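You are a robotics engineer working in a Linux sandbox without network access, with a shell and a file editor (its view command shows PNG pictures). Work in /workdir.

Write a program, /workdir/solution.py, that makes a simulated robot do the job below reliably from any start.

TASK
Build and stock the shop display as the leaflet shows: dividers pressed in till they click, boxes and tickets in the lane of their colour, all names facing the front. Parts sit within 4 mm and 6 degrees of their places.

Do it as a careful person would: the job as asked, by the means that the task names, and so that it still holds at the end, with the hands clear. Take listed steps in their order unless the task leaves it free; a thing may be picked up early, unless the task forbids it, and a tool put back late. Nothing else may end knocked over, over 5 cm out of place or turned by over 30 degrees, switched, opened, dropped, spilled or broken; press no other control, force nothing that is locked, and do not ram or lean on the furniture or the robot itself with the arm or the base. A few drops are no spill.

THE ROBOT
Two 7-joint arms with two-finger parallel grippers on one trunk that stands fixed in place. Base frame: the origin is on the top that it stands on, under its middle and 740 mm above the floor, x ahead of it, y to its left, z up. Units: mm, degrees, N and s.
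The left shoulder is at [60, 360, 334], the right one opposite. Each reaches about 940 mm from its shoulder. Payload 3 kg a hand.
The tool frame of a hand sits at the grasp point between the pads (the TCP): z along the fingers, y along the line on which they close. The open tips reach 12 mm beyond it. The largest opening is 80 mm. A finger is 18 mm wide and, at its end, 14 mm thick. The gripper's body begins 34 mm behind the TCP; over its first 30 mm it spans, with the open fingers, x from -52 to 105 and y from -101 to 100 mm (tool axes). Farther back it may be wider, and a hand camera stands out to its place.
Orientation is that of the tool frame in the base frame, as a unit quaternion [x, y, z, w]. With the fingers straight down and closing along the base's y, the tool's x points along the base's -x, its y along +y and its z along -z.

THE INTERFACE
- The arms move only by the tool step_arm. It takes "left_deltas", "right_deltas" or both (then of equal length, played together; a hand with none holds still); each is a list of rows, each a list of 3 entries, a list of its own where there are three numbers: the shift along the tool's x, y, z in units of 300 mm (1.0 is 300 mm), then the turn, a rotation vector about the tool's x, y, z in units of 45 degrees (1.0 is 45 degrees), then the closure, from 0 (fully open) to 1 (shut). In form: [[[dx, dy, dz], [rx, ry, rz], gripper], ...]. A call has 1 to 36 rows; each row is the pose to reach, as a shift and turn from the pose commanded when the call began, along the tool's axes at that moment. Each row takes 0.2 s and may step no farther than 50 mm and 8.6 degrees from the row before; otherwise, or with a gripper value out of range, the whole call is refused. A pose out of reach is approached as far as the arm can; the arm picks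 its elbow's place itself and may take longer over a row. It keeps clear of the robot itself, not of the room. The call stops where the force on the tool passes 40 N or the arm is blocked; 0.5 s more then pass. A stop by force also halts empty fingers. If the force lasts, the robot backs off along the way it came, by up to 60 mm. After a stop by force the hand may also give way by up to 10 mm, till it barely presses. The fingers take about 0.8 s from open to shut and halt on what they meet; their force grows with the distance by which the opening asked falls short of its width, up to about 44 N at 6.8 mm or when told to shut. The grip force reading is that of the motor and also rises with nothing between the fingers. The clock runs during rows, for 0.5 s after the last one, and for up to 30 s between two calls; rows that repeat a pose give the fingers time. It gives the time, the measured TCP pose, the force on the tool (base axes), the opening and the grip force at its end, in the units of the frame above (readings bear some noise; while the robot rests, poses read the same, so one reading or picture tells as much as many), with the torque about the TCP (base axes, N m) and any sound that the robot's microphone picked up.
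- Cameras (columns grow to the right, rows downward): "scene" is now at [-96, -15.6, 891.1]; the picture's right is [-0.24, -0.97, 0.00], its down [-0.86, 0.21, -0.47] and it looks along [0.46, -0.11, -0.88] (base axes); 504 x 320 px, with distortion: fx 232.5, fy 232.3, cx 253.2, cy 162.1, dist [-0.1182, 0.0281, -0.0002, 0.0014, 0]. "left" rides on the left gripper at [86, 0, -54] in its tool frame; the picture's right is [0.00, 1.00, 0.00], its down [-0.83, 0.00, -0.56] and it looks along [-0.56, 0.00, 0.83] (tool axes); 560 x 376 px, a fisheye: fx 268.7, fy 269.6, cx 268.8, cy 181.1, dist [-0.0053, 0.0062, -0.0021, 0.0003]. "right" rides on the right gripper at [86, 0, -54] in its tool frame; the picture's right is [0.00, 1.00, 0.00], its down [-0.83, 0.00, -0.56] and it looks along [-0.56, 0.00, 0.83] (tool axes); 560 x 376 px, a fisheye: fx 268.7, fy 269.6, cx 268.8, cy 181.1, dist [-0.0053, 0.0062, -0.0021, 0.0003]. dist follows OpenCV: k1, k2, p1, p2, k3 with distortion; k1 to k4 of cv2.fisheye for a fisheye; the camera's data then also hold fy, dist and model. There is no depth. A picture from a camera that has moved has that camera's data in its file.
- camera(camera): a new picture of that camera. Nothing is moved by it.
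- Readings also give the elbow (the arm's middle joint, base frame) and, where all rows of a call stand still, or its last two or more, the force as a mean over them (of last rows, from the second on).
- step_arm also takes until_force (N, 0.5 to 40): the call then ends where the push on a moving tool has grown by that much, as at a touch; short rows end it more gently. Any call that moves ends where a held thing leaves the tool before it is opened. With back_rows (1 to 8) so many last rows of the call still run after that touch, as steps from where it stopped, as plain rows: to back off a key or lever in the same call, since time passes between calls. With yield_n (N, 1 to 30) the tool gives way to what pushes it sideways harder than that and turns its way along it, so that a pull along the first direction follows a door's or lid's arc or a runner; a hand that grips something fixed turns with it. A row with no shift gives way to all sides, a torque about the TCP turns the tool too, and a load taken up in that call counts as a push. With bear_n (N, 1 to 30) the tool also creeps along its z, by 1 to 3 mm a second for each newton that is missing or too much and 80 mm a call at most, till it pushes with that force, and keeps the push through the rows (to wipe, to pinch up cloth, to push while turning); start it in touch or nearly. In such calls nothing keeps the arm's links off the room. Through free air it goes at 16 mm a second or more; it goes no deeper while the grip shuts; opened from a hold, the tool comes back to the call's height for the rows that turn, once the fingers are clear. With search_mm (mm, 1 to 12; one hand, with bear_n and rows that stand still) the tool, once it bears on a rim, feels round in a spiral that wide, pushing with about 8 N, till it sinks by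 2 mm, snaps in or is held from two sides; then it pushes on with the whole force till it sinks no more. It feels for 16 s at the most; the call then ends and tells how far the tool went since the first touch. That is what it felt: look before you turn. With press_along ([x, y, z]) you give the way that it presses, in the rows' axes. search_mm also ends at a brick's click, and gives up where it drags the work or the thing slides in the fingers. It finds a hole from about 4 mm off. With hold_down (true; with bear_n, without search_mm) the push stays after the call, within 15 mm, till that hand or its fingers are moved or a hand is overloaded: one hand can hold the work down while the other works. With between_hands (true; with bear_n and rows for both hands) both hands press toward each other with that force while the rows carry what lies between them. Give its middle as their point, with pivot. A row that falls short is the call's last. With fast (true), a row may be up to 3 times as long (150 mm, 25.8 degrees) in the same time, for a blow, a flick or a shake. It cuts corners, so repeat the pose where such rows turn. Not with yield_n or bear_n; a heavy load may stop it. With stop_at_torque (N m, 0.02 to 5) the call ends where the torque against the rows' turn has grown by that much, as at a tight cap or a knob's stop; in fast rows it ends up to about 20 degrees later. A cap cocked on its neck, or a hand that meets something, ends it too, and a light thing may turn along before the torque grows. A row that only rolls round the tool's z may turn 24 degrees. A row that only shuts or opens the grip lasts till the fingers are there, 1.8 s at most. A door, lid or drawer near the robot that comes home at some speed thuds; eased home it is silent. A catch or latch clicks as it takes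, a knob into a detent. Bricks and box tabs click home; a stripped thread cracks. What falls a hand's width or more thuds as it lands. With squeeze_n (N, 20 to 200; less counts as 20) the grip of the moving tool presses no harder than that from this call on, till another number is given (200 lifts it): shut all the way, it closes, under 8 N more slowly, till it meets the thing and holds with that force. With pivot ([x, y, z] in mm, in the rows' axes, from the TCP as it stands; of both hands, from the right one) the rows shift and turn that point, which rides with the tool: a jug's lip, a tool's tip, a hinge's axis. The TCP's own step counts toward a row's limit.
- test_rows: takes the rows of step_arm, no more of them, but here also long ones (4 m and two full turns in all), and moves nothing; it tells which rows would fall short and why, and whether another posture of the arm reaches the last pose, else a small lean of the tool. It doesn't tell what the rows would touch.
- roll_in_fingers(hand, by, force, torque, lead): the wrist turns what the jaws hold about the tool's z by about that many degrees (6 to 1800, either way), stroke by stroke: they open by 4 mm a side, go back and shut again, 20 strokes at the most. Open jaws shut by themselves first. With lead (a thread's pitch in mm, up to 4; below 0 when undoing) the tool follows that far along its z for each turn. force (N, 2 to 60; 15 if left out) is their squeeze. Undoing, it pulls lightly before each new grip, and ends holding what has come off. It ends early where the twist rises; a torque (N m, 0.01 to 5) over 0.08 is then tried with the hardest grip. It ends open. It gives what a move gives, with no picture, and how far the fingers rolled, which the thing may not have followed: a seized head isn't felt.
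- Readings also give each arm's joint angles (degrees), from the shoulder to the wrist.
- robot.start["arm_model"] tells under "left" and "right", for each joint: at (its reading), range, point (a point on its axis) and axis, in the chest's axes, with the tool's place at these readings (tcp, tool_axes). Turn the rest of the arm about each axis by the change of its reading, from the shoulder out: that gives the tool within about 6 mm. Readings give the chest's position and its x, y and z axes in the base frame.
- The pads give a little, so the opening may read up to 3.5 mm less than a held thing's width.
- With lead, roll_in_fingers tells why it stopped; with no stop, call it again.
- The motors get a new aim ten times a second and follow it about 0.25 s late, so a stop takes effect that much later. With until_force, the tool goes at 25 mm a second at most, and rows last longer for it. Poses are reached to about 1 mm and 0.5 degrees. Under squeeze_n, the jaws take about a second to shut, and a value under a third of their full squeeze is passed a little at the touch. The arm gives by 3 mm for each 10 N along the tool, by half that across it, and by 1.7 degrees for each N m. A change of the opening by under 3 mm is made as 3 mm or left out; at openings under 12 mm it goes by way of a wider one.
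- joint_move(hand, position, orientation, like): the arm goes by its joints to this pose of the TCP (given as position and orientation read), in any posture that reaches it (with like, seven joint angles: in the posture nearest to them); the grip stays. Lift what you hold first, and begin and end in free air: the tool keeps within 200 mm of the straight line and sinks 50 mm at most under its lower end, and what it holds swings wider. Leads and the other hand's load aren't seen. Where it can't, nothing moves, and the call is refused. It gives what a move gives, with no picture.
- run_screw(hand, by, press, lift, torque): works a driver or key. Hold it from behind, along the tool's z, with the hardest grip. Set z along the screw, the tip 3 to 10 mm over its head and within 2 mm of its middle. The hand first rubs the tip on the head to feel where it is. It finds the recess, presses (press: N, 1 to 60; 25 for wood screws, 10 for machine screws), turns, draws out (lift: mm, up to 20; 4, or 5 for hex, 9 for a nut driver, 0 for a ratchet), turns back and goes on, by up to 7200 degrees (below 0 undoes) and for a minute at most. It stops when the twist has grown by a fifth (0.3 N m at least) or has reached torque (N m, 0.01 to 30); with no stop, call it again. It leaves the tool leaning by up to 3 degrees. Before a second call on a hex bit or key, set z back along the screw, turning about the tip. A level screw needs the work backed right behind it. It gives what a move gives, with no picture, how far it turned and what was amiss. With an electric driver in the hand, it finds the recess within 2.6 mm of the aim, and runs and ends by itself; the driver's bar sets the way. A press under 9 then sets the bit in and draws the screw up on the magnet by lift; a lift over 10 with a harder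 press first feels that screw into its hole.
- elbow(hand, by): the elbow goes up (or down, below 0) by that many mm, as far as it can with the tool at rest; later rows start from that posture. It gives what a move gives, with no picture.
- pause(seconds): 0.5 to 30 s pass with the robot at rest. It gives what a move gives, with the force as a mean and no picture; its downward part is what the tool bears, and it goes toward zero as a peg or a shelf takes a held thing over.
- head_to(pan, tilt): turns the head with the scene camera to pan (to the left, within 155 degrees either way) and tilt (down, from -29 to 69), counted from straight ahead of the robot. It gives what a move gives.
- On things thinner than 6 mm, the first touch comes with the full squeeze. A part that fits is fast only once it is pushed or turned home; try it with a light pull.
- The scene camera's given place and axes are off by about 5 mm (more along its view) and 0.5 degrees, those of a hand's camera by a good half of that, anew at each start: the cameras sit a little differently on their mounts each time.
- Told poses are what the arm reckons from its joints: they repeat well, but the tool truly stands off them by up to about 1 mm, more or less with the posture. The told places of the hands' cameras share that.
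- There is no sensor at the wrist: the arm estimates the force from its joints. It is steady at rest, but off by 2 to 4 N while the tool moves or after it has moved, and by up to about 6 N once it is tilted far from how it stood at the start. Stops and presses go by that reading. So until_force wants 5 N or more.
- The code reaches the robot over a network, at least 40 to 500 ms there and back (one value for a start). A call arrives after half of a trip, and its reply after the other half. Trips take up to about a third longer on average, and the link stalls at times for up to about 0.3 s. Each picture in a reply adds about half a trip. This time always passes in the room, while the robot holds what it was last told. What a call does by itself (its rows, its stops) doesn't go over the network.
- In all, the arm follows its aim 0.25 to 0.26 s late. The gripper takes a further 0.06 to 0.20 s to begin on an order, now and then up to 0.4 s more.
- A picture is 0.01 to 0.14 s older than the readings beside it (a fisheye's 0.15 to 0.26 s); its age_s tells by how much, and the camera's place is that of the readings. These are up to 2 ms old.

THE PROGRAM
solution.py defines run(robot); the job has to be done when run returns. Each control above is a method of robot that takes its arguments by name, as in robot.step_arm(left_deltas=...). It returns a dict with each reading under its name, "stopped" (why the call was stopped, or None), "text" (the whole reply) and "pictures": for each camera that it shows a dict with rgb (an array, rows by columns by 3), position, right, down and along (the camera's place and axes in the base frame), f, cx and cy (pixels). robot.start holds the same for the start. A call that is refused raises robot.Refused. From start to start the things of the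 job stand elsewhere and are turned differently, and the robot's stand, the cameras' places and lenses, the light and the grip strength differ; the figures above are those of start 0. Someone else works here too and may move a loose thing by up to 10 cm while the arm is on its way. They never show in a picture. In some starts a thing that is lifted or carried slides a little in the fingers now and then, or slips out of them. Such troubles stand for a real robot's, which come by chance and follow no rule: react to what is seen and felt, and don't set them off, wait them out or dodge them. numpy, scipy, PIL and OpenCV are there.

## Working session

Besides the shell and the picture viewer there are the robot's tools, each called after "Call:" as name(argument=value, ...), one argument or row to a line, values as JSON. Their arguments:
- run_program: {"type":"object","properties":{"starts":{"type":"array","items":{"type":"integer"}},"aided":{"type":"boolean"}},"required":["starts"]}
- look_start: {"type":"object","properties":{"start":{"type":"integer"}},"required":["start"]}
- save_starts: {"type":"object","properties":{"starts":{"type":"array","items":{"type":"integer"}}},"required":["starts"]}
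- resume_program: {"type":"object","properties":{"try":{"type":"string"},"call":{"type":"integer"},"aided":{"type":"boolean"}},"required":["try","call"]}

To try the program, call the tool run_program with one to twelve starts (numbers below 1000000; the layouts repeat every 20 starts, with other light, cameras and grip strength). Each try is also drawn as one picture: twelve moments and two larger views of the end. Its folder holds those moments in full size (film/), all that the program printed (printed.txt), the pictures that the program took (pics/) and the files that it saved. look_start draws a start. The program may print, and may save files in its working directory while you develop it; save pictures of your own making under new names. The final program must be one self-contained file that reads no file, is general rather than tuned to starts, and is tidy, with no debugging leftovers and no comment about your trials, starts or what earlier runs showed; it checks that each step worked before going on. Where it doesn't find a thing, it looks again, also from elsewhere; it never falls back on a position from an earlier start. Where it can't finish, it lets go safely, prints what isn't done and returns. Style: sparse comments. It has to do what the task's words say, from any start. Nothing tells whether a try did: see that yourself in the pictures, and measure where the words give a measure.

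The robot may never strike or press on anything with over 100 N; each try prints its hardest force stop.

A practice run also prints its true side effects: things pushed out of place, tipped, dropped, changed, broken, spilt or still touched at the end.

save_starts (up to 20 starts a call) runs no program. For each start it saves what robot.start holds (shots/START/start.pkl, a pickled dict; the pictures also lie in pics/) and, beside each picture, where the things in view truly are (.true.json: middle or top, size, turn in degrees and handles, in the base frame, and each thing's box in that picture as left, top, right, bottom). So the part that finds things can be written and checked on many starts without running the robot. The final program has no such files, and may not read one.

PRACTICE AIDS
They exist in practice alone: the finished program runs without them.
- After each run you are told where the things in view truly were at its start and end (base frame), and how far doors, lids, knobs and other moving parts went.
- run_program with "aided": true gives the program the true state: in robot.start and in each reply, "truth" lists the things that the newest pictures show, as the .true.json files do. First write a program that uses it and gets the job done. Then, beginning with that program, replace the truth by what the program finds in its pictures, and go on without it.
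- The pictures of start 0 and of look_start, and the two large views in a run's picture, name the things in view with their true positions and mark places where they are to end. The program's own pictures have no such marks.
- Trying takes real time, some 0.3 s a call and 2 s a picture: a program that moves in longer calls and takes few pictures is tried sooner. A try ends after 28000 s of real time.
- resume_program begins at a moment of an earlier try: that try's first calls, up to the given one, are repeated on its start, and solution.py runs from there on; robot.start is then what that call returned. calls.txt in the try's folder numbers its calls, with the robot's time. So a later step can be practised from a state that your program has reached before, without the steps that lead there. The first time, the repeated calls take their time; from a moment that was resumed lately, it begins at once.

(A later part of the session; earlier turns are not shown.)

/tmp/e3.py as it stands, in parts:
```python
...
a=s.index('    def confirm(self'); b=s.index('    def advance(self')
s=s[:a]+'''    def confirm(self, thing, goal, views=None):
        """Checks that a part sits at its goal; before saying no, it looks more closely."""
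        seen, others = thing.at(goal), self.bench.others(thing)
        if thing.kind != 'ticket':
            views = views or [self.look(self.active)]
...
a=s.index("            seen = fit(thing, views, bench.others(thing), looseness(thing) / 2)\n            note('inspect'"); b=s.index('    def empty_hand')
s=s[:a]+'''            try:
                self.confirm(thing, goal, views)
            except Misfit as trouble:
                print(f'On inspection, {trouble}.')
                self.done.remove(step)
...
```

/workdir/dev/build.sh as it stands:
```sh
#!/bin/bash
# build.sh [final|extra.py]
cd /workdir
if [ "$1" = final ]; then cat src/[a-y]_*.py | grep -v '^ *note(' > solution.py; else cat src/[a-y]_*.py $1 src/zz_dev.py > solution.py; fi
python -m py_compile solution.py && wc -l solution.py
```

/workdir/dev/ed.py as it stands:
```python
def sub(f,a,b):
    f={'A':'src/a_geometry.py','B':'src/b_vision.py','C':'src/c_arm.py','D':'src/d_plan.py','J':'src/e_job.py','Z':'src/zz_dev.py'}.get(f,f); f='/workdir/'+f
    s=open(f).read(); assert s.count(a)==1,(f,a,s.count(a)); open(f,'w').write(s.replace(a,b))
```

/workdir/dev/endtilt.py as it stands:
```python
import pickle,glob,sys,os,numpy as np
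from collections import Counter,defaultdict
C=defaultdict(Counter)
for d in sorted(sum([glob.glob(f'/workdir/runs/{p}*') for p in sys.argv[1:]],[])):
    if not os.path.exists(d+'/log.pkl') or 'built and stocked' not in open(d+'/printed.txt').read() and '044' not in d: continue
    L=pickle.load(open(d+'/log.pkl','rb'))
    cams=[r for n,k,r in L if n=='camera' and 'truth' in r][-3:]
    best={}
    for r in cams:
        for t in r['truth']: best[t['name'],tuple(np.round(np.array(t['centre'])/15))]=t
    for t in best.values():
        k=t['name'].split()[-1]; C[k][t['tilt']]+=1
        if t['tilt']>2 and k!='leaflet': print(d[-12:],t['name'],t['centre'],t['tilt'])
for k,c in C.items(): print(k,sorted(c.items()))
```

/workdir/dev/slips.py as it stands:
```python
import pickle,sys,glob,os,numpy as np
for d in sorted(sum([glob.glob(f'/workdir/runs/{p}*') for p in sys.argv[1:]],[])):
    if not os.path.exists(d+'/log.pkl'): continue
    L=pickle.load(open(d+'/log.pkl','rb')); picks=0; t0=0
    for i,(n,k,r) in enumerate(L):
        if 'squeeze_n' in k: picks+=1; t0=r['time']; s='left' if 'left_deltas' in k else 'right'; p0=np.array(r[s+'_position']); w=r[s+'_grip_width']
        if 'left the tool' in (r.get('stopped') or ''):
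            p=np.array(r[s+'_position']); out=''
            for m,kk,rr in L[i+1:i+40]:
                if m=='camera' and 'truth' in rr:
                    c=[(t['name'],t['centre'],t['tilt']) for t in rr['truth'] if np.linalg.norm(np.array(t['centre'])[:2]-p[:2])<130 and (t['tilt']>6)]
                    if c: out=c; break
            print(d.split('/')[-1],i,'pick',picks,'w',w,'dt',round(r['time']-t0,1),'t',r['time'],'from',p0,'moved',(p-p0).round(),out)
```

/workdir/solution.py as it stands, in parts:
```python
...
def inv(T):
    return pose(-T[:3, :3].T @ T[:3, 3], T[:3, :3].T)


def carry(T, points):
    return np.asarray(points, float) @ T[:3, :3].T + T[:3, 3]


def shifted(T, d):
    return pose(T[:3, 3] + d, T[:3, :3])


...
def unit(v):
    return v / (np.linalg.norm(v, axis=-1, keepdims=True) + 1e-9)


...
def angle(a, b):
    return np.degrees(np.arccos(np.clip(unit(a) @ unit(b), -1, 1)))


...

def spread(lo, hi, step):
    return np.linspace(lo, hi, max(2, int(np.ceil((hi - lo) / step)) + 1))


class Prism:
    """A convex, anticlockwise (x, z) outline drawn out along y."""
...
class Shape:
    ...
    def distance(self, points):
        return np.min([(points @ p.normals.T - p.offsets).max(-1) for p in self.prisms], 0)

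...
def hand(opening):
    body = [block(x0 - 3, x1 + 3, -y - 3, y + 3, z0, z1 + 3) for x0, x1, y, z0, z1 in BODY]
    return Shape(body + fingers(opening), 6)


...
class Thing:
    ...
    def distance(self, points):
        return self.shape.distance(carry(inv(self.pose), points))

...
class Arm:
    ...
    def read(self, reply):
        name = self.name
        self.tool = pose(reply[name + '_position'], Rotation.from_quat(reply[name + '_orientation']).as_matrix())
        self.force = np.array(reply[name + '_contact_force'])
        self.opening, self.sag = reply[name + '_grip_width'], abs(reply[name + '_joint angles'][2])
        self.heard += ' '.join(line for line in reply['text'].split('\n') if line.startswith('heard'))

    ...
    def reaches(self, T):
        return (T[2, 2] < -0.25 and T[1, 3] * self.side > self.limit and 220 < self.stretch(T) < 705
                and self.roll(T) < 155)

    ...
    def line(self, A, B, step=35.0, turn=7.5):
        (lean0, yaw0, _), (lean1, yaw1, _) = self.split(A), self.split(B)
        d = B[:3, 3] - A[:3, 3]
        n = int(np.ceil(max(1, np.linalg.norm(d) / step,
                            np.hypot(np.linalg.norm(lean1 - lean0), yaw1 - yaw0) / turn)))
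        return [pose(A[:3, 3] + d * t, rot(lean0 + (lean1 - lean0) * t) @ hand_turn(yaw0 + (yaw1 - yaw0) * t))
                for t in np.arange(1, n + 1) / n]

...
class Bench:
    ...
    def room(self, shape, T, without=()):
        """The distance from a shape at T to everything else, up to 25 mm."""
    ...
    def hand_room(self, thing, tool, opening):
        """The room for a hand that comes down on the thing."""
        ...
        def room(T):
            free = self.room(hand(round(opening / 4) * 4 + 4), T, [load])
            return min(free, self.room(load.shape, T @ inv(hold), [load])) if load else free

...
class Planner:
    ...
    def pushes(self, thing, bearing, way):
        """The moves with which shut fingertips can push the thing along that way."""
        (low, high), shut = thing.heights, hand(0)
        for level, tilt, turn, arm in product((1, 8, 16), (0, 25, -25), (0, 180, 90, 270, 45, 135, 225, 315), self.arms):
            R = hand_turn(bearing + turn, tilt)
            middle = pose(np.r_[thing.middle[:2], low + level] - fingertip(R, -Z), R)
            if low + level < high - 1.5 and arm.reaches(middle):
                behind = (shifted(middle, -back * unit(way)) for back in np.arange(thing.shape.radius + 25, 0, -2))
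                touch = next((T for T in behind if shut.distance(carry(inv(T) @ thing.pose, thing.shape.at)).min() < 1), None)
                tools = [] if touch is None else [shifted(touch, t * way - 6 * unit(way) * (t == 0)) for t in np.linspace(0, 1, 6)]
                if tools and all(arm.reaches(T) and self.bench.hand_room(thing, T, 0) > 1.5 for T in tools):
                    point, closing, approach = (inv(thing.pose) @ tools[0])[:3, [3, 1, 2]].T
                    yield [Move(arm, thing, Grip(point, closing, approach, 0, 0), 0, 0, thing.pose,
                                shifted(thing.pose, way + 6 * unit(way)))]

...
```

```bash
cd /workdir; python dev/endtilt.py 045; python dev/slips.py 045; grep -c closer runs/045*/notes.txt; grep -h "closer" runs/045*/notes.txt | head -20; grep -h -B3 -A3 "STOP" runs/045_start235/notes.txt runs/045_start239/notes.txt | cut -c1-220
```

```text
045_start236 purple price ticket [308.0, -94.0, 41.0] 4
045_start238 orange price ticket [256.0, -40.0, 41.0] 3
045_start238 purple price ticket [256.0, -94.0, 41.0] 4
045_start240 teal price ticket [257.0, 14.0, 41.0] 4
045_start240 orange price ticket [257.0, -40.0, 41.0] 4
045_start240 purple price ticket [257.0, -94.0, 41.0] 4
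rail [(0, 3), (2, 3)]
panel [(0, 5), (1, 1)]
box [(0, 36)]
ticket [(0, 9), (2, 3), (3, 1), (4, 5)]
divider [(0, 24)]
base [(0, 6)]
045_start235 443 pick 16 w 39.0 dt 12.3 t 865.2 from [248.8 199.8  53.5] moved [10.  0. 17.] 
045_start239 94 pick 2 w 4.0 dt 3.4 t 194.4 from [ 257.1 -331.6   63.2] moved [ 0. -0. 87.] 
runs/045_start235/notes.txt:1
runs/045_start236/notes.txt:2
runs/045_start238/notes.txt:0
runs/045_start239/notes.txt:0
runs/045_start240/notes.txt:0
runs/045_start241/notes.txt:1
[303] closer orange box [-0.59  0.18  0.56] [-0.04  0.05 -1.15] 0.76 426 <err [0.5 0.3 0.5] yaw -0 tilt 0>
[206] closer rail [ 0.49 -0.14 -0.12] [ 0.01 -0.56 -0.12] 0.73 673 <err [-0.  -1.7 -1.5] yaw 0 tilt 0>
[296] closer teal box [ 0.53 -0.76 -0.2 ] [-0.06  0.28 -0.36] 0.76 380 <err [ 0.3 -1.2 -1.7] yaw -0 tilt 0>
[259] closer teal box [ 1.54 -0.68  0.21] [-0.01 -0.03 -0.73] 0.71 403 <err [-0.1 -0.2 -1. ] yaw -0 tilt 0>
[170] held rail <err [ 1.1  0.3 -0.4] yaw -0 tilt 1>
[170] hold rail ([0.1, 0.2, 0.6], [-0.0, -0.0, 0.0], 0.82, 80) ([-0.1, 2.0, -11.5], [2.0, 0.0, -0.0], 0.43, 11)
[170] base [-0.13 -0.66  0.54] [-0.02  0.06 -0.08] 0.85 202
[172] STOP stopped in row 3 (right hand): the force on the tool passed its limit at 40 N (the readings are from after the stop); the commanded pose is now the measured one
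[172] lower rail True -0.6 [0.1 0.1 1.1] 
[175] confirm rail [-0.24 -1.29 -0.09] [ 0.01 -0.68 -0.21] 0.82 210 <err [ 1.  -0.3  0.5] yaw -0 tilt 0>
[175] STEP ('box', 'purple', (-23, -54.0, 21)) 1
--
[437] grasp purple ticket right 40 39.0 [-0.3  0.1  1.5] <err [0.7 0.1 0.5] yaw 0 tilt 0>
[442] held purple ticket <err [-0.3  0.2  0.5] yaw 0 tilt 0>
[442] hold purple ticket ([0.5, 0.3, 0.3], [0.0, 1.0, -0.0], 0.94, 40) ([0.5, 0.3, 0.3], [0.0, 1.0, -0.0], 0.94, 40)
[443] STOP stopped in row 2 (right hand): the held thing left the tool; the commanded pose is now the measured one
[443] TROUBLE stopped in row 2 (right hand): the held thing left the tool
[462] stock [('purple ticket', array([253., 199.,  28.]), 179, 0.88, 0.81)]
[462] STEP ('ticket', 'purple', (-45.7, -54.0, 13)) 2
--
[85] plan [('divider', 'right', [24.0, 0.0, 53.0], 4, [303.0, -64.0, 18.0])] 5
[88] pick divider right [24.  0. 53.] -0.0 [-0. 30.  0.] moved [-0.53  0.13  0.12] [0.03 0.   0.26] 0.93 134 <err [ 0.4 -1.1  1.2] yaw 0 tilt 0>
[91] grasp divider right 4 4.0 [-0.1  1.8  0.2] <err [ 0.4 -1.1  1.2] yaw 0 tilt 0>
[94] STOP stopped in row 3 (right hand): the held thing left the tool; the commanded pose is now the measured one
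[94] TROUBLE stopped in row 3 (right hand): the held thing left the tool
[111] stock [('divider', array([ 234., -445.,   42.]), 0, 0.86, 0.88), ('divider', array([ 233., -388.,   43.]), 0, 0.79, 0.79), ('rail', array([ 340., -361.,   26.]), 0, 0.79, 0.7), ('divider', array([ 245., -332.,   42
[111] STEP ('divider', 'divider', (0, -27.0, 9)) 1
--
[203] grasp rail right 4 3.5 [-0.4  1.   2.5] <err [ 0.  -0.8  0. ] yaw 0 tilt 1>
[207] held rail <err [-1.2  0.5 -0.3] yaw 0 tilt 0>
[207] hold rail ([0.2, -1.5, -3.0], [0.0, -2.0, 0.0], 0.69, 53) ([0.2, -1.5, -3.0], [0.0, -2.0, 0.0], 0.69, 53)
[209] STOP stopped in row 3 (right hand): the force on the tool passed its limit at 40 N (the readings are from after the stop); the commanded pose is now the measured one
[209] lower rail True -0.1 [-0.1 -0.6 -0.1] 
[211] STEP ('rail', 'rail', (-42, 0, 9)) 2
[218] plan [('rail', 'left', [0.0, 9.0, 36.0], 4, [261.0, -91.0, 18.0])] 12
```

```bash
cd /workdir; cat dev/slips.py
```

```text
import pickle,sys,glob,os,numpy as np
for d in sorted(sum([glob.glob(f'/workdir/runs/{p}*') for p in sys.argv[1:]],[])):
    if not os.path.exists(d+'/log.pkl'): continue
    L=pickle.load(open(d+'/log.pkl','rb')); picks=0; t0=0
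    for i,(n,k,r) in enumerate(L):
        if 'squeeze_n' in k: picks+=1; t0=r['time']; s='left' if 'left_deltas' in k else 'right'; p0=np.array(r[s+'_position']); w=r[s+'_grip_width']
        if 'left the tool' in (r.get('stopped') or ''):
            p=np.array(r[s+'_position']); out=''
            for m,kk,rr in L[i+1:i+40]:
                if m=='camera' and 'truth' in rr:
                    c=[(t['name'],t['centre'],t['tilt']) for t in rr['truth'] if np.linalg.norm(np.array(t['centre'])[:2]-p[:2])<130 and (t['tilt']>6)]
                    if c: out=c; break
            print(d.split('/')[-1],i,'pick',picks,'w',w,'dt',round(r['time']-t0,1),'t',r['time'],'from',p0,'moved',(p-p0).round(),out)
```

```bash
cd /workdir; cp -r src /tmp/src_ctx13a; dev/build.sh final; awk 'length>120{print FILENAME":"FNR": "length}' solution.py; python -m pyflakes solution.py 2>&1 | head; python - <<'EOF'
import ast,re
s=open('/workdir/solution.py').read(); t=ast.parse(s)
names=[n.name for n in ast.walk(t) if isinstance(n,(ast.FunctionDef,ast.ClassDef))]+[x.id for n in t.body if isinstance(n,ast.Assign) for tt in n.targets for x in ast.walk(tt) if isinstance(x,ast.Name)]+[a.asname or a.name for n in t.body if isinstance(n,(ast.Import,ast.ImportFrom)) for a in n.names]
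print([n for n in set(names) if len(re.findall(r'\b'+n+r'\b',s))<2])
attrs=set(re.findall(r'self\.(\w+)',s)); print([a for a in attrs if len(re.findall(r'\.'+a+r'\b',s))<2])
EOF
awk 'length>120' solution.py
```

```text
1990 solution.py
solution.py:1129: 122
solution.py:1311: 124
solution.py:1320: 121
solution.py:1325: 126
solution.py:1326: 131
solution.py:1372: 123
python3.13: No module named pyflakes
['spread', '__str__', 'run']
['approach', 'workable', 'straighten', 'endings', 'check_pockets', 'sample_edges', 'track_base', 'find', 'set_down', 'calibrate', 'next_plan', 'pushes', 'check_hold', 'prospect', 'by_sliding', 'lower', 'takes', 'by_sweeping', 'find_front', 'sight', 'advance', 'empty_hand', 'relaying', 'survey', 'sweep', 'hand_over', 'slide', 'press_divider', 'find_base']
            return all(room(T) > (min(margin, ends) if np.linalg.norm(places - T[:2, 3], axis=1).min() < ease else margin)
                tried = sum(np.linalg.norm(place - thing.middle) < 10 and angle(old, way) < 45 for place, old in self.swept)
        for level, tilt, turn, arm in product((1, 8, 16), (0, 25, -25), (0, 180, 90, 270, 45, 135, 225, 315), self.arms):
                touch = next((T for T in behind if shut.distance(carry(inv(T) @ thing.pose, thing.shape.at)).min() < 1), None)
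                tools = [] if touch is None else [shifted(touch, t * way - 6 * unit(way) * (t == 0)) for t in np.linspace(0, 1, 6)]
STAND_NUDGES = {'ticket': [(x, 0) for x in (0, 1.2, -1.2, 2.4, -2.4, 3.6, -3.6)], 'divider': [(0, 0), (0, 1.5), (0, -1.5)],
```

```bash
cd /workdir && cat > /tmp/e4.py <<'EOF'
import sys,re; sys.path.insert(0,'dev')
from ed import sub
sub('A', '''def spread(lo, hi, step):
    return np.linspace(lo, hi, max(2, int(np.ceil((hi - lo) / step)) + 1))


''', '')
sub('D', '''            return all(room(T) > (min(margin, ends) if np.linalg.norm(places - T[:2, 3], axis=1).min() < ease else margin)
                       for A, B in pairwise(poses) for T in arm.line(A, B, 25))
''', '''            way = (T for A, B in pairwise(poses) for T in arm.line(A, B, 25))
            tight = min(margin, ends)
            return all(room(T) > (tight if np.linalg.norm(places - T[:2, 3], axis=1).min() < ease else margin)
                       for T in way)
''')
sub('D', '''                tried = sum(np.linalg.norm(place - thing.middle) < 10 and angle(old, way) < 45 for place, old in self.swept)
''', '''                tried = sum(np.linalg.norm(at - thing.middle) < 10 and angle(old, way) < 45 for at, old in self.swept)
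''')
sub('D', '''        (low, high), shut = thing.heights, hand(0)
        for level, tilt, turn, arm in product((1, 8, 16), (0, 25, -25), (0, 180, 90, 270, 45, 135, 225, 315), self.arms):
''', '''        (low, high), turns = thing.heights, (0, 180, 90, 270, 45, 135, 225, 315)
        edges = carry(thing.pose, thing.shape.at)
        for level, tilt, turn, arm in product((1, 8, 16), (0, 25, -25), turns, self.arms):
''')
sub('D', '''                touch = next((T for T in behind if shut.distance(carry(inv(T) @ thing.pose, thing.shape.at)).min() < 1), None)
                tools = [] if touch is None else [shifted(touch, t * way - 6 * unit(way) * (t == 0)) for t in np.linspace(0, 1, 6)]
                if tools and all(arm.reaches(T) and self.bench.hand_room(thing, T, 0) > 1.5 for T in tools):
''', '''                touch = next((T for T in behind if hand(0).distance(carry(inv(T), edges)).min() < 1), None)
                if touch is None:
                    continue
                tools = [shifted(touch, t * way - 6 * unit(way) * (t == 0)) for t in np.linspace(0, 1, 6)]
                if all(arm.reaches(T) and self.bench.hand_room(thing, T, 0) > 1.5 for T in tools):
''')
sub('J', '''STAND_NUDGES = {'ticket': [(x, 0) for x in (0, 1.2, -1.2, 2.4, -2.4, 3.6, -3.6)], 'divider': [(0, 0), (0, 1.5), (0, -1.5)],
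                'panel': [(0, 0), (0, 0), (1.5, 0), (-1.5, 0)], 'box': [(0, 0)], 'rail': [(0, 0)]}
''', '''STAND_NUDGES = {'ticket': [(x, 0) for x in (0, 1.2, -1.2, 2.4, -2.4, 3.6, -3.6)], 'box': [(0, 0)], 'rail': [(0, 0)],
                'divider': [(0, 0), (0, 1.5), (0, -1.5)], 'panel': [(0, 0), (0, 0), (1.5, 0), (-1.5, 0)]}
''')
EOF
python /tmp/e4.py; dev/build.sh final; awk 'length>120' solution.py; cp solution.py dev/final_046.py; grep -n "#" solution.py
```

```text
1991 solution.py
29:# ---------------------------------------------------------------- geometry
172:# The kit. A part's x runs to its back, y to the left, z up from its foot.
212:    # The kit's board and the shop's furniture, seen from the base.
223:# The hand, in the tool's frame.
296:# ---------------------------------------------------------------- pictures
309:# The lanes' colours against grey: red over green and blue over green.
519:    # Each view may be off by a pixel or so as a whole.
624:# What is printed on the parts: how much of each patch is inked, and where it lies.
775:# ---------------------------------------------------------------- arms
906:            # Rows count from the commanded pose, which is only known through the readings.
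942:# ---------------------------------------------------------------- planning
983:# A grip that costs this much only serves to bring a part to where it can be taken better.
1014:# In its pocket a ticket leaves room for the fingertips only at its top: it drops the last bit.
1135:        # A load may slide down in the fingers, so it first gets more room below.
1350:# ---------------------------------------------------------------- the job
1352:# The leaflet's stages. Each step is a kind of part, its colour, and its place on the base.
1359:# Where to look for the kit, from the base: target, heading, pitch and distance of the camera.
1365:# Parts are aimed toward a chamfer or wall to slide on; a divider lands front first, so its catch takes the push.
1376:# A part that stops less than this above its seat is in: on a stand, and in the display.
1393:    # Getting about
1441:    # Finding things
1596:    # Handling
1698:        # The pads square the part up and centre it.
1772:            # In its holder, a divider that has slid down in the fingers stops equally high wherever it is tried.
```

Call:
run_program(
  starts=[242,243,244,245,246,247,248,249,250,251],
  aided=false,
)

```text
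start 242: the program ran to its end; ended at 1293 s after 647 calls; force stops 0; side effects: none; picture: runs/046_start242/film.png
truly, at the start (base frame, mm): front rail middle [466.0, -70.0, 11.0], turned -76.0 degrees; back panel middle [410.0, -310.0, 85.0], turned -90.0 degrees; teal floss box middle [288.0, 300.0, 45.0], turned -84.0 degrees; teal floss box middle [388.0, 130.0, 45.0], turned -100.0 degrees; teal price ticket middle [203.0, 220.0, 28.0], turned -90.0 degrees; orange plaster box middle [288.0, 215.0, 45.0], turned -20.0 degrees; orange plaster box middle [388.0, 300.0, 45.0], turned -90.0 degrees; orange price ticket middle [203.0, 140.0, 28.0], turned -90.0 degrees; purple cotton bud box middle [291.0, 154.0, 45.0], turned 110.0 degrees; purple cotton bud box middle [407.0, 209.0, 45.0], turned 73.0 degrees; purple price ticket middle [203.0, 300.0, 28.0], turned -90.0 degrees; lane divider middle [233.0, -225.0, 42.0], turned -90.0 degrees; lane divider middle [233.0, -281.0, 42.0], turned -90.0 degrees; lane divider middle [233.0, -337.0, 42.0], turned -90.0 degrees; lane divider middle [233.0, -393.0, 42.0], turned -90.0 degrees; display leaflet middle [567.0, 263.0, 133.0], turned -92.0 degrees
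truly, at the end (base frame, mm): front rail middle [257.0, -40.0, 35.0], turned -90.0 degrees; back panel middle [345.0, -40.0, 94.0], turned -90.0 degrees; teal floss box middle [324.0, 14.0, 90.0], turned -90.0 degrees; teal floss box middle [281.0, 13.0, 66.0], turned -90.0 degrees; teal price ticket middle [257.0, 14.0, 41.0], turned -90.0 degrees; orange plaster box middle [281.0, -40.0, 66.0], turned -90.0 degrees; orange plaster box middle [324.0, -40.0, 90.0], turned -90.0 degrees; orange price ticket middle [257.0, -40.0, 41.0], turned -90.0 degrees; purple cotton bud box middle [282.0, -94.0, 66.0], turned -90.0 degrees; purple cotton bud box middle [324.0, -95.0, 90.0], turned -90.0 degrees; purple price ticket middle [257.0, -94.0, 41.0], turned -90.0 degrees; lane divider middle [303.0, 41.0, 51.0], turned -90.0 degrees; lane divider middle [303.0, -13.0, 51.0], turned -90.0 degrees; lane divider middle [303.0, -67.0, 51.0], turned -90.0 degrees; lane divider middle [303.0, -121.0, 51.0], turned -90.0 degrees
Trouble with the rail: the rail is not where it was.
Trouble with the rail: stopped in row 4 (right hand): the held thing left the tool.
The display is built and stocked.

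start 243: the program ran to its end; ended at 1380 s after 720 calls; force stops 1, the hardest at 40 N; side effects: none; picture: runs/046_start243/film.png
truly, at the start (base frame, mm): front rail middle [399.0, -146.0, 26.0], turned 93.0 degrees; back panel middle [411.0, -360.0, 85.0], turned -90.0 degrees; teal floss box middle [288.0, 250.0, 45.0], turned -84.0 degrees; teal floss box middle [388.0, 80.0, 45.0], turned -100.0 degrees; teal price ticket middle [203.0, 170.0, 28.0], turned -90.0 degrees; orange plaster box middle [288.0, 165.0, 45.0], turned -20.0 degrees; orange plaster box middle [388.0, 250.0, 45.0], turned -90.0 degrees; orange price ticket middle [203.0, 90.0, 28.0], turned -90.0 degrees; purple cotton bud box middle [288.0, 80.0, 45.0], turned -98.0 degrees; purple cotton bud box middle [408.0, 177.0, 45.0], turned 172.0 degrees; purple price ticket middle [203.0, 250.0, 28.0], turned -90.0 degrees; lane divider middle [233.0, -275.0, 42.0], turned -90.0 degrees; lane divider middle [233.0, -331.0, 42.0], turned -90.0 degrees; lane divider middle [233.0, -387.0, 42.0], turned -90.0 degrees; lane divider middle [233.0, -443.0, 42.0], turned -90.0 degrees; display leaflet middle [562.0, 252.0, 133.0], turned -89.0 degrees
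truly, at the end (base frame, mm): front rail middle [258.0, -90.0, 35.0], turned -90.0 degrees; back panel middle [467.0, -128.0, 9.0], turned -87.0 degrees; teal floss box middle [324.0, -36.0, 90.0], turned -90.0 degrees; teal floss box middle [280.0, -37.0, 66.0], turned -90.0 degrees; teal price ticket middle [203.0, 170.0, 28.0], turned -90.0 degrees; orange plaster box middle [323.0, -91.0, 90.0], turned -90.0 degrees; orange plaster box middle [279.0, -90.0, 66.0], turned -90.0 degrees; orange price ticket middle [203.0, 90.0, 28.0], turned -90.0 degrees; purple cotton bud box middle [280.0, -143.0, 66.0], turned -90.0 degrees; purple cotton bud box middle [323.0, -144.0, 90.0], turned -90.0 degrees; purple price ticket middle [203.0, 250.0, 28.0], turned -90.0 degrees; lane divider middle [303.0, -9.0, 51.0], turned -90.0 degrees; lane divider middle [303.0, -63.0, 51.0], turned -90.0 degrees; lane divider middle [302.0, -117.0, 51.0], turned -90.0 degrees; lane divider middle [302.0, -171.0, 51.0], turned -90.0 degrees; display base middle [303.0, -90.0, 34.0], turned -90.0 degrees
Trouble with the orange box: stopped in row 9 (right hand): the held thing left the tool.
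Trouble with the panel: stopped in row 4 (right hand): the held thing left the tool.
Trouble with the panel: the panel does not go in.
Trouble with the panel: no hand can get at it.
Trouble with the panel: no hand can get at it.
Trouble with the panel: no hand can get at it.
Stopped: too many attempts with the panel failed.
Not done: panel, orange ticket, teal ticket, purple ticket.

start 244: the program ran to its end; ended at 989 s after 565 calls; force stops 0; side effects: none; picture: runs/046_start244/film.png
truly, at the start (base frame, mm): front rail middle [434.0, -260.0, 26.0], turned -96.0 degrees; back panel middle [460.0, -260.0, 85.0], turned -90.0 degrees; teal floss box middle [338.0, 350.0, 45.0], turned -84.0 degrees; teal floss box middle [438.0, 180.0, 45.0], turned -100.0 degrees; teal price ticket middle [253.0, 270.0, 28.0], turned -90.0 degrees; orange plaster box middle [338.0, 265.0, 45.0], turned -20.0 degrees; orange plaster box middle [455.0, 331.0, 45.0], turned 96.0 degrees; orange price ticket middle [253.0, 190.0, 28.0], turned -90.0 degrees; purple cotton bud box middle [338.0, 180.0, 45.0], turned -98.0 degrees; purple cotton bud box middle [438.0, 265.0, 45.0], turned -76.0 degrees; purple price ticket middle [253.0, 350.0, 28.0], turned -90.0 degrees; lane divider middle [283.0, -175.0, 42.0], turned -90.0 degrees; lane divider middle [283.0, -231.0, 42.0], turned -90.0 degrees; lane divider middle [283.0, -287.0, 42.0], turned -90.0 degrees; lane divider middle [283.0, -343.0, 42.0], turned -90.0 degrees; display leaflet middle [623.0, 340.0, 133.0], turned -90.0 degrees
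truly, at the end (base frame, mm): front rail middle [308.0, 10.0, 35.0], turned -90.0 degrees; back panel middle [395.0, 10.0, 94.0], turned -90.0 degrees; teal floss box middle [372.0, 64.0, 90.0], turned -90.0 degrees; teal floss box middle [331.0, 63.0, 66.0], turned -91.0 degrees; teal price ticket middle [307.0, 65.0, 41.0], turned -90.0 degrees; orange plaster box middle [331.0, 11.0, 66.0], turned -91.0 degrees; orange plaster box middle [373.0, 10.0, 90.0], turned -90.0 degrees; orange price ticket middle [307.0, 10.0, 41.0], turned -90.0 degrees; purple cotton bud box middle [331.0, -45.0, 66.0], turned -90.0 degrees; purple cotton bud box middle [374.0, -45.0, 90.0], turned -91.0 degrees; purple price ticket middle [307.0, -44.0, 41.0], turned -90.0 degrees; lane divider middle [353.0, 91.0, 51.0], turned -90.0 degrees; lane divider middle [353.0, 37.0, 51.0], turned -90.0 degrees; lane divider middle [353.0, -17.0, 51.0], turned -90.0 degrees; lane divider middle [352.0, -71.0, 51.0], turned -90.0 degrees
The display is built and stocked.

start 245: the program ran to its end; ended at 1001 s after 555 calls; force stops 1, the hardest at 40 N; side effects: none; picture: runs/046_start245/film.png
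truly, at the start (base frame, mm): front rail middle [376.0, -248.0, 26.0], turned -82.0 degrees; back panel middle [411.0, -310.0, 85.0], turned -90.0 degrees; teal floss box middle [288.0, 300.0, 45.0], turned -84.0 degrees; teal floss box middle [368.0, 143.0, 45.0], turned -80.0 degrees; teal price ticket middle [203.0, 220.0, 28.0], turned -90.0 degrees; orange plaster box middle [288.0, 215.0, 45.0], turned -20.0 degrees; orange plaster box middle [388.0, 300.0, 45.0], turned -90.0 degrees; orange price ticket middle [203.0, 140.0, 28.0], turned -90.0 degrees; purple cotton bud box middle [288.0, 130.0, 45.0], turned -98.0 degrees; purple cotton bud box middle [388.0, 215.0, 45.0], turned -76.0 degrees; purple price ticket middle [203.0, 300.0, 28.0], turned -90.0 degrees; lane divider middle [233.0, -225.0, 42.0], turned -90.0 degrees; lane divider middle [233.0, -281.0, 42.0], turned -90.0 degrees; lane divider middle [233.0, -337.0, 42.0], turned -90.0 degrees; lane divider middle [233.0, -393.0, 42.0], turned -90.0 degrees; display leaflet middle [559.0, 288.0, 133.0], turned -89.0 degrees
truly, at the end (base frame, mm): front rail middle [258.0, -40.0, 35.0], turned -90.0 degrees; back panel middle [345.0, -40.0, 94.0], turned -90.0 degrees; teal floss box middle [323.0, 14.0, 90.0], turned -90.0 degrees; teal floss box middle [280.0, 13.0, 66.0], turned -90.0 degrees; teal price ticket middle [257.0, 14.0, 41.0], turned -90.0 degrees; orange plaster box middle [279.0, -40.0, 66.0], turned -90.0 degrees; orange plaster box middle [323.0, -40.0, 90.0], turned -90.0 degrees; orange price ticket middle [257.0, -40.0, 41.0], turned -90.0 degrees; purple cotton bud box middle [280.0, -94.0, 66.0], turned -90.0 degrees; purple cotton bud box middle [322.0, -95.0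, 90.0], turned -90.0 degrees; purple price ticket middle [258.0, -94.0, 41.0], turned -90.0 degrees; lane divider middle [303.0, 41.0, 51.0], turned -90.0 degrees; lane divider middle [303.0, -13.0, 51.0], turned -90.0 degrees; lane divider middle [303.0, -67.0, 51.0], turned -90.0 degrees; lane divider middle [303.0, -121.0, 51.0], turned -90.0 degrees
The display is built and stocked.

start 246: the program ran to its end; ended at 762 s after 458 calls; force stops 0; side effects: none; picture: runs/046_start246/film.png
truly, at the start (base frame, mm): front rail middle [390.0, -360.0, 26.0], turned -90.0 degrees; back panel middle [460.0, -360.0, 85.0], turned -90.0 degrees; teal floss box middle [338.0, 250.0, 45.0], turned -84.0 degrees; teal floss box middle [438.0, 80.0, 45.0], turned -100.0 degrees; teal price ticket middle [253.0, 170.0, 28.0], turned -90.0 degrees; orange plaster box middle [348.0, 154.0, 45.0], turned -66.0 degrees; orange plaster box middle [457.0, 241.0, 45.0], turned -95.0 degrees; orange price ticket middle [253.0, 90.0, 28.0], turned -90.0 degrees; purple cotton bud box middle [338.0, 80.0, 45.0], turned -98.0 degrees; purple cotton bud box middle [438.0, 165.0, 45.0], turned -76.0 degrees; purple price ticket middle [253.0, 250.0, 28.0], turned -90.0 degrees; lane divider middle [283.0, -275.0, 42.0], turned -90.0 degrees; lane divider middle [283.0, -331.0, 42.0], turned -90.0 degrees; lane divider middle [283.0, -387.0, 42.0], turned -90.0 degrees; lane divider middle [283.0, -443.0, 42.0], turned -90.0 degrees; display leaflet middle [608.0, 233.0, 133.0], turned -90.0 degrees
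truly, at the end (base frame, mm): front rail middle [307.0, -90.0, 35.0], turned -90.0 degrees; back panel middle [394.0, -90.0, 94.0], turned -90.0 degrees; teal floss box middle [374.0, -36.0, 90.0], turned -90.0 degrees; teal floss box middle [330.0, -36.0, 66.0], turned -90.0 degrees; teal price ticket middle [307.0, -36.0, 41.0], turned -90.0 degrees; orange plaster box middle [330.0, -90.0, 66.0], turned -91.0 degrees; orange plaster box middle [372.0, -90.0, 90.0], turned -90.0 degrees; orange price ticket middle [307.0, -90.0, 41.0], turned -90.0 degrees; purple cotton bud box middle [331.0, -143.0, 66.0], turned -90.0 degrees; purple cotton bud box middle [372.0, -144.0, 90.0], turned -91.0 degrees; purple price ticket middle [307.0, -144.0, 41.0], turned -90.0 degrees; lane divider middle [353.0, -9.0, 51.0], turned -90.0 degrees; lane divider middle [353.0, -63.0, 51.0], turned -90.0 degrees; lane divider middle [352.0, -117.0, 51.0], turned -90.0 degrees; lane divider middle [352.0, -171.0, 51.0], turned -90.0 degrees; display base middle [353.0, -90.0, 34.0], turned -90.0 degrees
The display is built and stocked.

start 247: the program crashed; ended at 1086 s after 754 calls; force stops 0; side effects: none; picture: runs/046_start247/film.png
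truly, at the start (base frame, mm): front rail middle [340.0, -410.0, 26.0], turned -90.0 degrees; back panel middle [410.0, -410.0, 85.0], turned -90.0 degrees; teal floss box middle [288.0, 200.0, 45.0], turned -84.0 degrees; teal floss box middle [388.0, 30.0, 45.0], turned -100.0 degrees; teal price ticket middle [203.0, 120.0, 28.0], turned -90.0 degrees; orange plaster box middle [288.0, 115.0, 45.0], turned -20.0 degrees; orange plaster box middle [394.0, 216.0, 45.0], turned -131.0 degrees; orange price ticket middle [203.0, 40.0, 28.0], turned -90.0 degrees; purple cotton bud box middle [288.0, 30.0, 45.0], turned -98.0 degrees; purple cotton bud box middle [388.0, 115.0, 45.0], turned -76.0 degrees; purple price ticket middle [203.0, 200.0, 28.0], turned -90.0 degrees; lane divider middle [233.0, -325.0, 42.0], turned -90.0 degrees; lane divider middle [233.0, -381.0, 42.0], turned -90.0 degrees; lane divider middle [233.0, -437.0, 42.0], turned -90.0 degrees; lane divider middle [233.0, -493.0, 42.0], turned -90.0 degrees; display leaflet middle [566.0, 143.0, 133.0], turned -88.0 degrees
truly, at the end (base frame, mm): front rail middle [257.0, -139.0, 35.0], turned -90.0 degrees; back panel middle [344.0, -140.0, 94.0], turned -90.0 degrees; teal floss box middle [324.0, -87.0, 90.0], turned -90.0 degrees; teal floss box middle [281.0, -86.0, 66.0], turned -90.0 degrees; teal price ticket middle [258.0, -86.0, 41.0], turned -90.0 degrees; orange plaster box middle [281.0, -139.0, 66.0], turned -90.0 degrees; orange plaster box middle [322.0, -141.0, 90.0], turned -90.0 degrees; orange price ticket middle [257.0, -139.0, 41.0], turned -90.0 degrees; purple cotton bud box middle [280.0, -194.0, 66.0], turned -90.0 degrees; purple cotton bud box middle [324.0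, -194.0, 90.0], turned -90.0 degrees; purple price ticket middle [255.0, -193.0, 41.0], turned -90.0 degrees; lane divider middle [303.0, -59.0, 51.0], turned -90.0 degrees; lane divider middle [303.0, -113.0, 51.0], turned -90.0 degrees; lane divider middle [302.0, -167.0, 51.0], turned -90.0 degrees; lane divider middle [302.0, -221.0, 51.0], turned -90.0 degrees; display base middle [303.0, -140.0, 34.0], turned -90.0 degrees
Trouble with the purple ticket: the left arm fell short.
Traceback (most recent call last):
  File "solution.py", line 1982, in run
    job.complete(stage)
    ~~~~~~~~~~~~^^^^^^^
  File "solution.py", line 1912, in complete
    things = self.find(kind, colour, goal)
  File "solution.py", line 1593, in find
    self.find_front(thing)
    ~~~~~~~~~~~~~~~^^^^^^^
  File "solution.py", line 1522, in find_front
    for other in detect(thing.kind, thing.colour, views, others, *around, 1):
                 ~~~~~~^^^^^^^^^^^^^^^^^^^^^^^^^^^^^^^^^^^^^^^^^^^^^^^^^^^^^
  File "solution.py", line 751, in detect
    found = [settle(guess, views, others) for guess in standing(kind, colour, views, others, lo, hi, count + 3)]
                                                       ~~~~~~~~^^^^^^^^^^^^^^^^^^^^^^^^^^^^^^^^^^^^^^^^^^^^^^^^
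  File "solution.py", line 547, in standing
    votes = (votes / (counts + 0.7)).reshape(len(xs), len(ys), -1).astype(np.float32)
            ^^^^^^^^^^^^^^^^^^^^^^^^^^^^^^^^
AttributeError: 'float' object has no attribute 'reshape'

start 248: the program ran to its end; ended at 889 s after 509 calls; force stops 0; side effects: none; picture: runs/046_start248/film.png
truly, at the start (base frame, mm): front rail middle [390.0, -260.0, 26.0], turned -90.0 degrees; back panel middle [460.0, -260.0, 85.0], turned -90.0 degrees; teal floss box middle [338.0, 350.0, 45.0], turned -84.0 degrees; teal floss box middle [456.0, 178.0, 45.0], turned 110.0 degrees; teal price ticket middle [253.0, 270.0, 28.0], turned -90.0 degrees; orange plaster box middle [338.0, 265.0, 45.0], turned -20.0 degrees; orange plaster box middle [438.0, 350.0, 45.0], turned -90.0 degrees; orange price ticket middle [253.0, 190.0, 28.0], turned -90.0 degrees; purple cotton bud box middle [351.0, 182.0, 45.0], turned 176.0 degrees; purple cotton bud box middle [438.0, 265.0, 45.0], turned -76.0 degrees; purple price ticket middle [253.0, 350.0, 28.0], turned -90.0 degrees; lane divider middle [283.0, -175.0, 42.0], turned -90.0 degrees; lane divider middle [283.0, -231.0, 42.0], turned -90.0 degrees; lane divider middle [283.0, -287.0, 42.0], turned -90.0 degrees; lane divider middle [283.0, -343.0, 42.0], turned -90.0 degrees; display leaflet middle [615.0, 350.0, 133.0], turned -92.0 degrees
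truly, at the end (base frame, mm): front rail middle [308.0, 9.0, 35.0], turned -90.0 degrees; back panel middle [395.0, 10.0, 94.0], turned -90.0 degrees; teal floss box middle [330.0, 62.0, 66.0], turned -90.0 degrees; teal floss box middle [372.0, 62.0, 90.0], turned -90.0 degrees; teal price ticket middle [307.0, 64.0, 41.0], turned -90.0 degrees; orange plaster box middle [329.0, 10.0, 66.0], turned -90.0 degrees; orange plaster box middle [373.0, 10.0, 90.0], turned -90.0 degrees; orange price ticket middle [307.0, 9.0, 41.0], turned -90.0 degrees; purple cotton bud box middle [331.0, -44.0, 66.0], turned -90.0 degrees; purple cotton bud box middle [373.0, -44.0, 90.0], turned -90.0 degrees; purple price ticket middle [307.0, -45.0, 41.0], turned -90.0 degrees; lane divider middle [353.0, 91.0, 51.0], turned -90.0 degrees; lane divider middle [353.0, 37.0, 51.0], turned -90.0 degrees; lane divider middle [353.0, -17.0, 51.0], turned -90.0 degrees; lane divider middle [352.0, -71.0, 51.0], turned -90.0 degrees
The display is built and stocked.

start 249: the program ran to its end; ended at 1258 s after 682 calls; force stops 0; side effects: none; picture: runs/046_start249/film.png
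truly, at the start (base frame, mm): front rail middle [390.0, -260.0, 26.0], turned -90.0 degrees; back panel middle [460.0, -260.0, 85.0], turned -90.0 degrees; teal floss box middle [338.0, 350.0, 45.0], turned -84.0 degrees; teal floss box middle [438.0, 180.0, 45.0], turned -100.0 degrees; teal price ticket middle [253.0, 270.0, 28.0], turned -90.0 degrees; orange plaster box middle [337.0, 253.0, 45.0], turned -41.0 degrees; orange plaster box middle [438.0, 350.0, 45.0], turned -90.0 degrees; orange price ticket middle [253.0, 190.0, 28.0], turned -90.0 degrees; purple cotton bud box middle [338.0, 180.0, 45.0], turned -98.0 degrees; purple cotton bud box middle [438.0, 265.0, 45.0], turned -76.0 degrees; purple price ticket middle [253.0, 350.0, 28.0], turned -90.0 degrees; lane divider middle [283.0, -175.0, 42.0], turned -90.0 degrees; lane divider middle [283.0, -231.0, 42.0], turned -90.0 degrees; lane divider middle [283.0, -287.0, 42.0], turned -90.0 degrees; lane divider middle [283.0, -343.0, 42.0], turned -90.0 degrees; display leaflet middle [613.0, 334.0, 133.0], turned -89.0 degrees
truly, at the end (base frame, mm): front rail middle [307.0, 11.0, 35.0], turned -90.0 degrees; back panel middle [395.0, 10.0, 94.0], turned -90.0 degrees; teal floss box middle [373.0, 64.0, 90.0], turned -90.0 degrees; teal floss box middle [332.0, 63.0, 66.0], turned -90.0 degrees; teal price ticket middle [307.0, 64.0, 41.0], turned -90.0 degrees; orange plaster box middle [332.0, 11.0, 66.0], turned -91.0 degrees; orange plaster box middle [375.0, 10.0, 90.0], turned -90.0 degrees; orange price ticket middle [307.0, 11.0, 41.0], turned -90.0 degrees; purple cotton bud box middle [331.0, -43.0, 66.0], turned -90.0 degrees; purple cotton bud box middle [373.0, -43.0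, 90.0], turned -91.0 degrees; purple price ticket middle [308.0, -43.0, 41.0], turned -90.0 degrees; lane divider middle [353.0, 91.0, 51.0], turned -90.0 degrees; lane divider middle [353.0, 37.0, 51.0], turned -90.0 degrees; lane divider middle [353.0, -17.0, 51.0], turned -90.0 degrees; lane divider middle [353.0, -71.0, 51.0], turned -90.0 degrees
Trouble with the rail: the rail does not go in.
Trouble with the teal ticket: stopped in row 7 (right hand): the held thing left the tool.
The display is built and stocked.

start 250: the program ran to its end; ended at 1232 s after 587 calls; force stops 0; side effects: none; picture: runs/046_start250/film.png
truly, at the start (base frame, mm): front rail middle [340.0, -260.0, 26.0], turned -90.0 degrees; back panel middle [410.0, -260.0, 85.0], turned -90.0 degrees; teal floss box middle [288.0, 350.0, 45.0], turned -84.0 degrees; teal floss box middle [388.0, 180.0, 45.0], turned -100.0 degrees; teal price ticket middle [203.0, 270.0, 28.0], turned -90.0 degrees; orange plaster box middle [288.0, 265.0, 45.0], turned -20.0 degrees; orange plaster box middle [370.0, 368.0, 45.0], turned 145.0 degrees; orange price ticket middle [203.0, 190.0, 28.0], turned -90.0 degrees; purple cotton bud box middle [304.0, 166.0, 45.0], turned 57.0 degrees; purple cotton bud box middle [388.0, 265.0, 45.0], turned -76.0 degrees; purple price ticket middle [203.0, 350.0, 28.0], turned -90.0 degrees; lane divider middle [233.0, -175.0, 42.0], turned -90.0 degrees; lane divider middle [233.0, -231.0, 42.0], turned -90.0 degrees; lane divider middle [233.0, -287.0, 42.0], turned -90.0 degrees; lane divider middle [233.0, -343.0, 42.0], turned -90.0 degrees; display leaflet middle [568.0, 325.0, 133.0], turned -92.0 degrees
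truly, at the end (base frame, mm): front rail middle [258.0, 10.0, 35.0], turned -90.0 degrees; back panel middle [345.0, 10.0, 94.0], turned -90.0 degrees; teal floss box middle [324.0, 64.0, 90.0], turned -90.0 degrees; teal floss box middle [280.0, 64.0, 66.0], turned -91.0 degrees; teal price ticket middle [258.0, 63.0, 41.0], turned -90.0 degrees; orange plaster box middle [281.0, 10.0, 66.0], turned -90.0 degrees; orange plaster box middle [323.0, 9.0, 90.0], turned -90.0 degrees; orange price ticket middle [258.0, 10.0, 41.0], turned -90.0 degrees; purple cotton bud box middle [281.0, -44.0, 66.0], turned -90.0 degrees; purple cotton bud box middle [323.0, -45.0, 90.0], turned -90.0 degrees; purple price ticket middle [258.0, -45.0, 41.0], turned -90.0 degrees; lane divider middle [303.0, 91.0, 51.0], turned -90.0 degrees; lane divider middle [303.0, 37.0, 51.0], turned -90.0 degrees; lane divider middle [303.0, -17.0, 51.0], turned -90.0 degrees; lane divider middle [303.0, -71.0, 51.0], turned -90.0 degrees
The display is built and stocked.

start 251: the program ran to its end; ended at 1084 s after 546 calls; force stops 0; side effects: none; picture: runs/046_start251/film.png
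truly, at the start (base frame, mm): front rail middle [337.0, -267.0, 26.0], turned -173.0 degrees; back panel middle [461.0, -410.0, 85.0], turned -90.0 degrees; teal floss box middle [338.0, 200.0, 45.0], turned -84.0 degrees; teal floss box middle [438.0, 30.0, 45.0], turned -100.0 degrees; teal price ticket middle [253.0, 120.0, 28.0], turned -90.0 degrees; orange plaster box middle [338.0, 115.0, 45.0], turned -20.0 degrees; orange plaster box middle [425.0, 217.0, 45.0], turned -169.0 degrees; orange price ticket middle [253.0, 40.0, 28.0], turned -90.0 degrees; purple cotton bud box middle [351.0, 51.0, 45.0], turned -80.0 degrees; purple cotton bud box middle [438.0, 115.0, 45.0], turned -76.0 degrees; purple price ticket middle [253.0, 200.0, 28.0], turned -90.0 degrees; lane divider middle [283.0, -325.0, 42.0], turned -90.0 degrees; lane divider middle [283.0, -381.0, 42.0], turned -90.0 degrees; lane divider middle [283.0, -437.0, 42.0], turned -90.0 degrees; lane divider middle [283.0, -493.0, 42.0], turned -90.0 degrees; display leaflet middle [617.0, 183.0, 133.0], turned -91.0 degrees
truly, at the end (base frame, mm): front rail middle [307.0, -140.0, 35.0], turned -90.0 degrees; back panel middle [394.0, -140.0, 94.0], turned -90.0 degrees; teal floss box middle [371.0, -87.0, 90.0], turned -90.0 degrees; teal floss box middle [330.0, -85.0, 66.0], turned -90.0 degrees; teal price ticket middle [307.0, -86.0, 41.0], turned -90.0 degrees; orange plaster box middle [330.0, -142.0, 66.0], turned -90.0 degrees; orange plaster box middle [373.0, -140.0, 90.0], turned -90.0 degrees; orange price ticket middle [307.0, -141.0, 41.0], turned -90.0 degrees; purple cotton bud box middle [330.0, -192.0, 66.0], turned -90.0 degrees; purple cotton bud box middle [373.0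, -193.0, 90.0], turned -91.0 degrees; purple price ticket middle [306.0, -194.0, 41.0], turned -90.0 degrees; lane divider middle [353.0, -59.0, 51.0], turned -91.0 degrees; lane divider middle [352.0, -113.0, 51.0], turned -90.0 degrees; lane divider middle [352.0, -167.0, 51.0], turned -90.0 degrees; lane divider middle [352.0, -221.0, 51.0], turned -91.0 degrees; display base middle [352.0, -140.0, 34.0], turned -90.0 degrees
The display is built and stocked.
```

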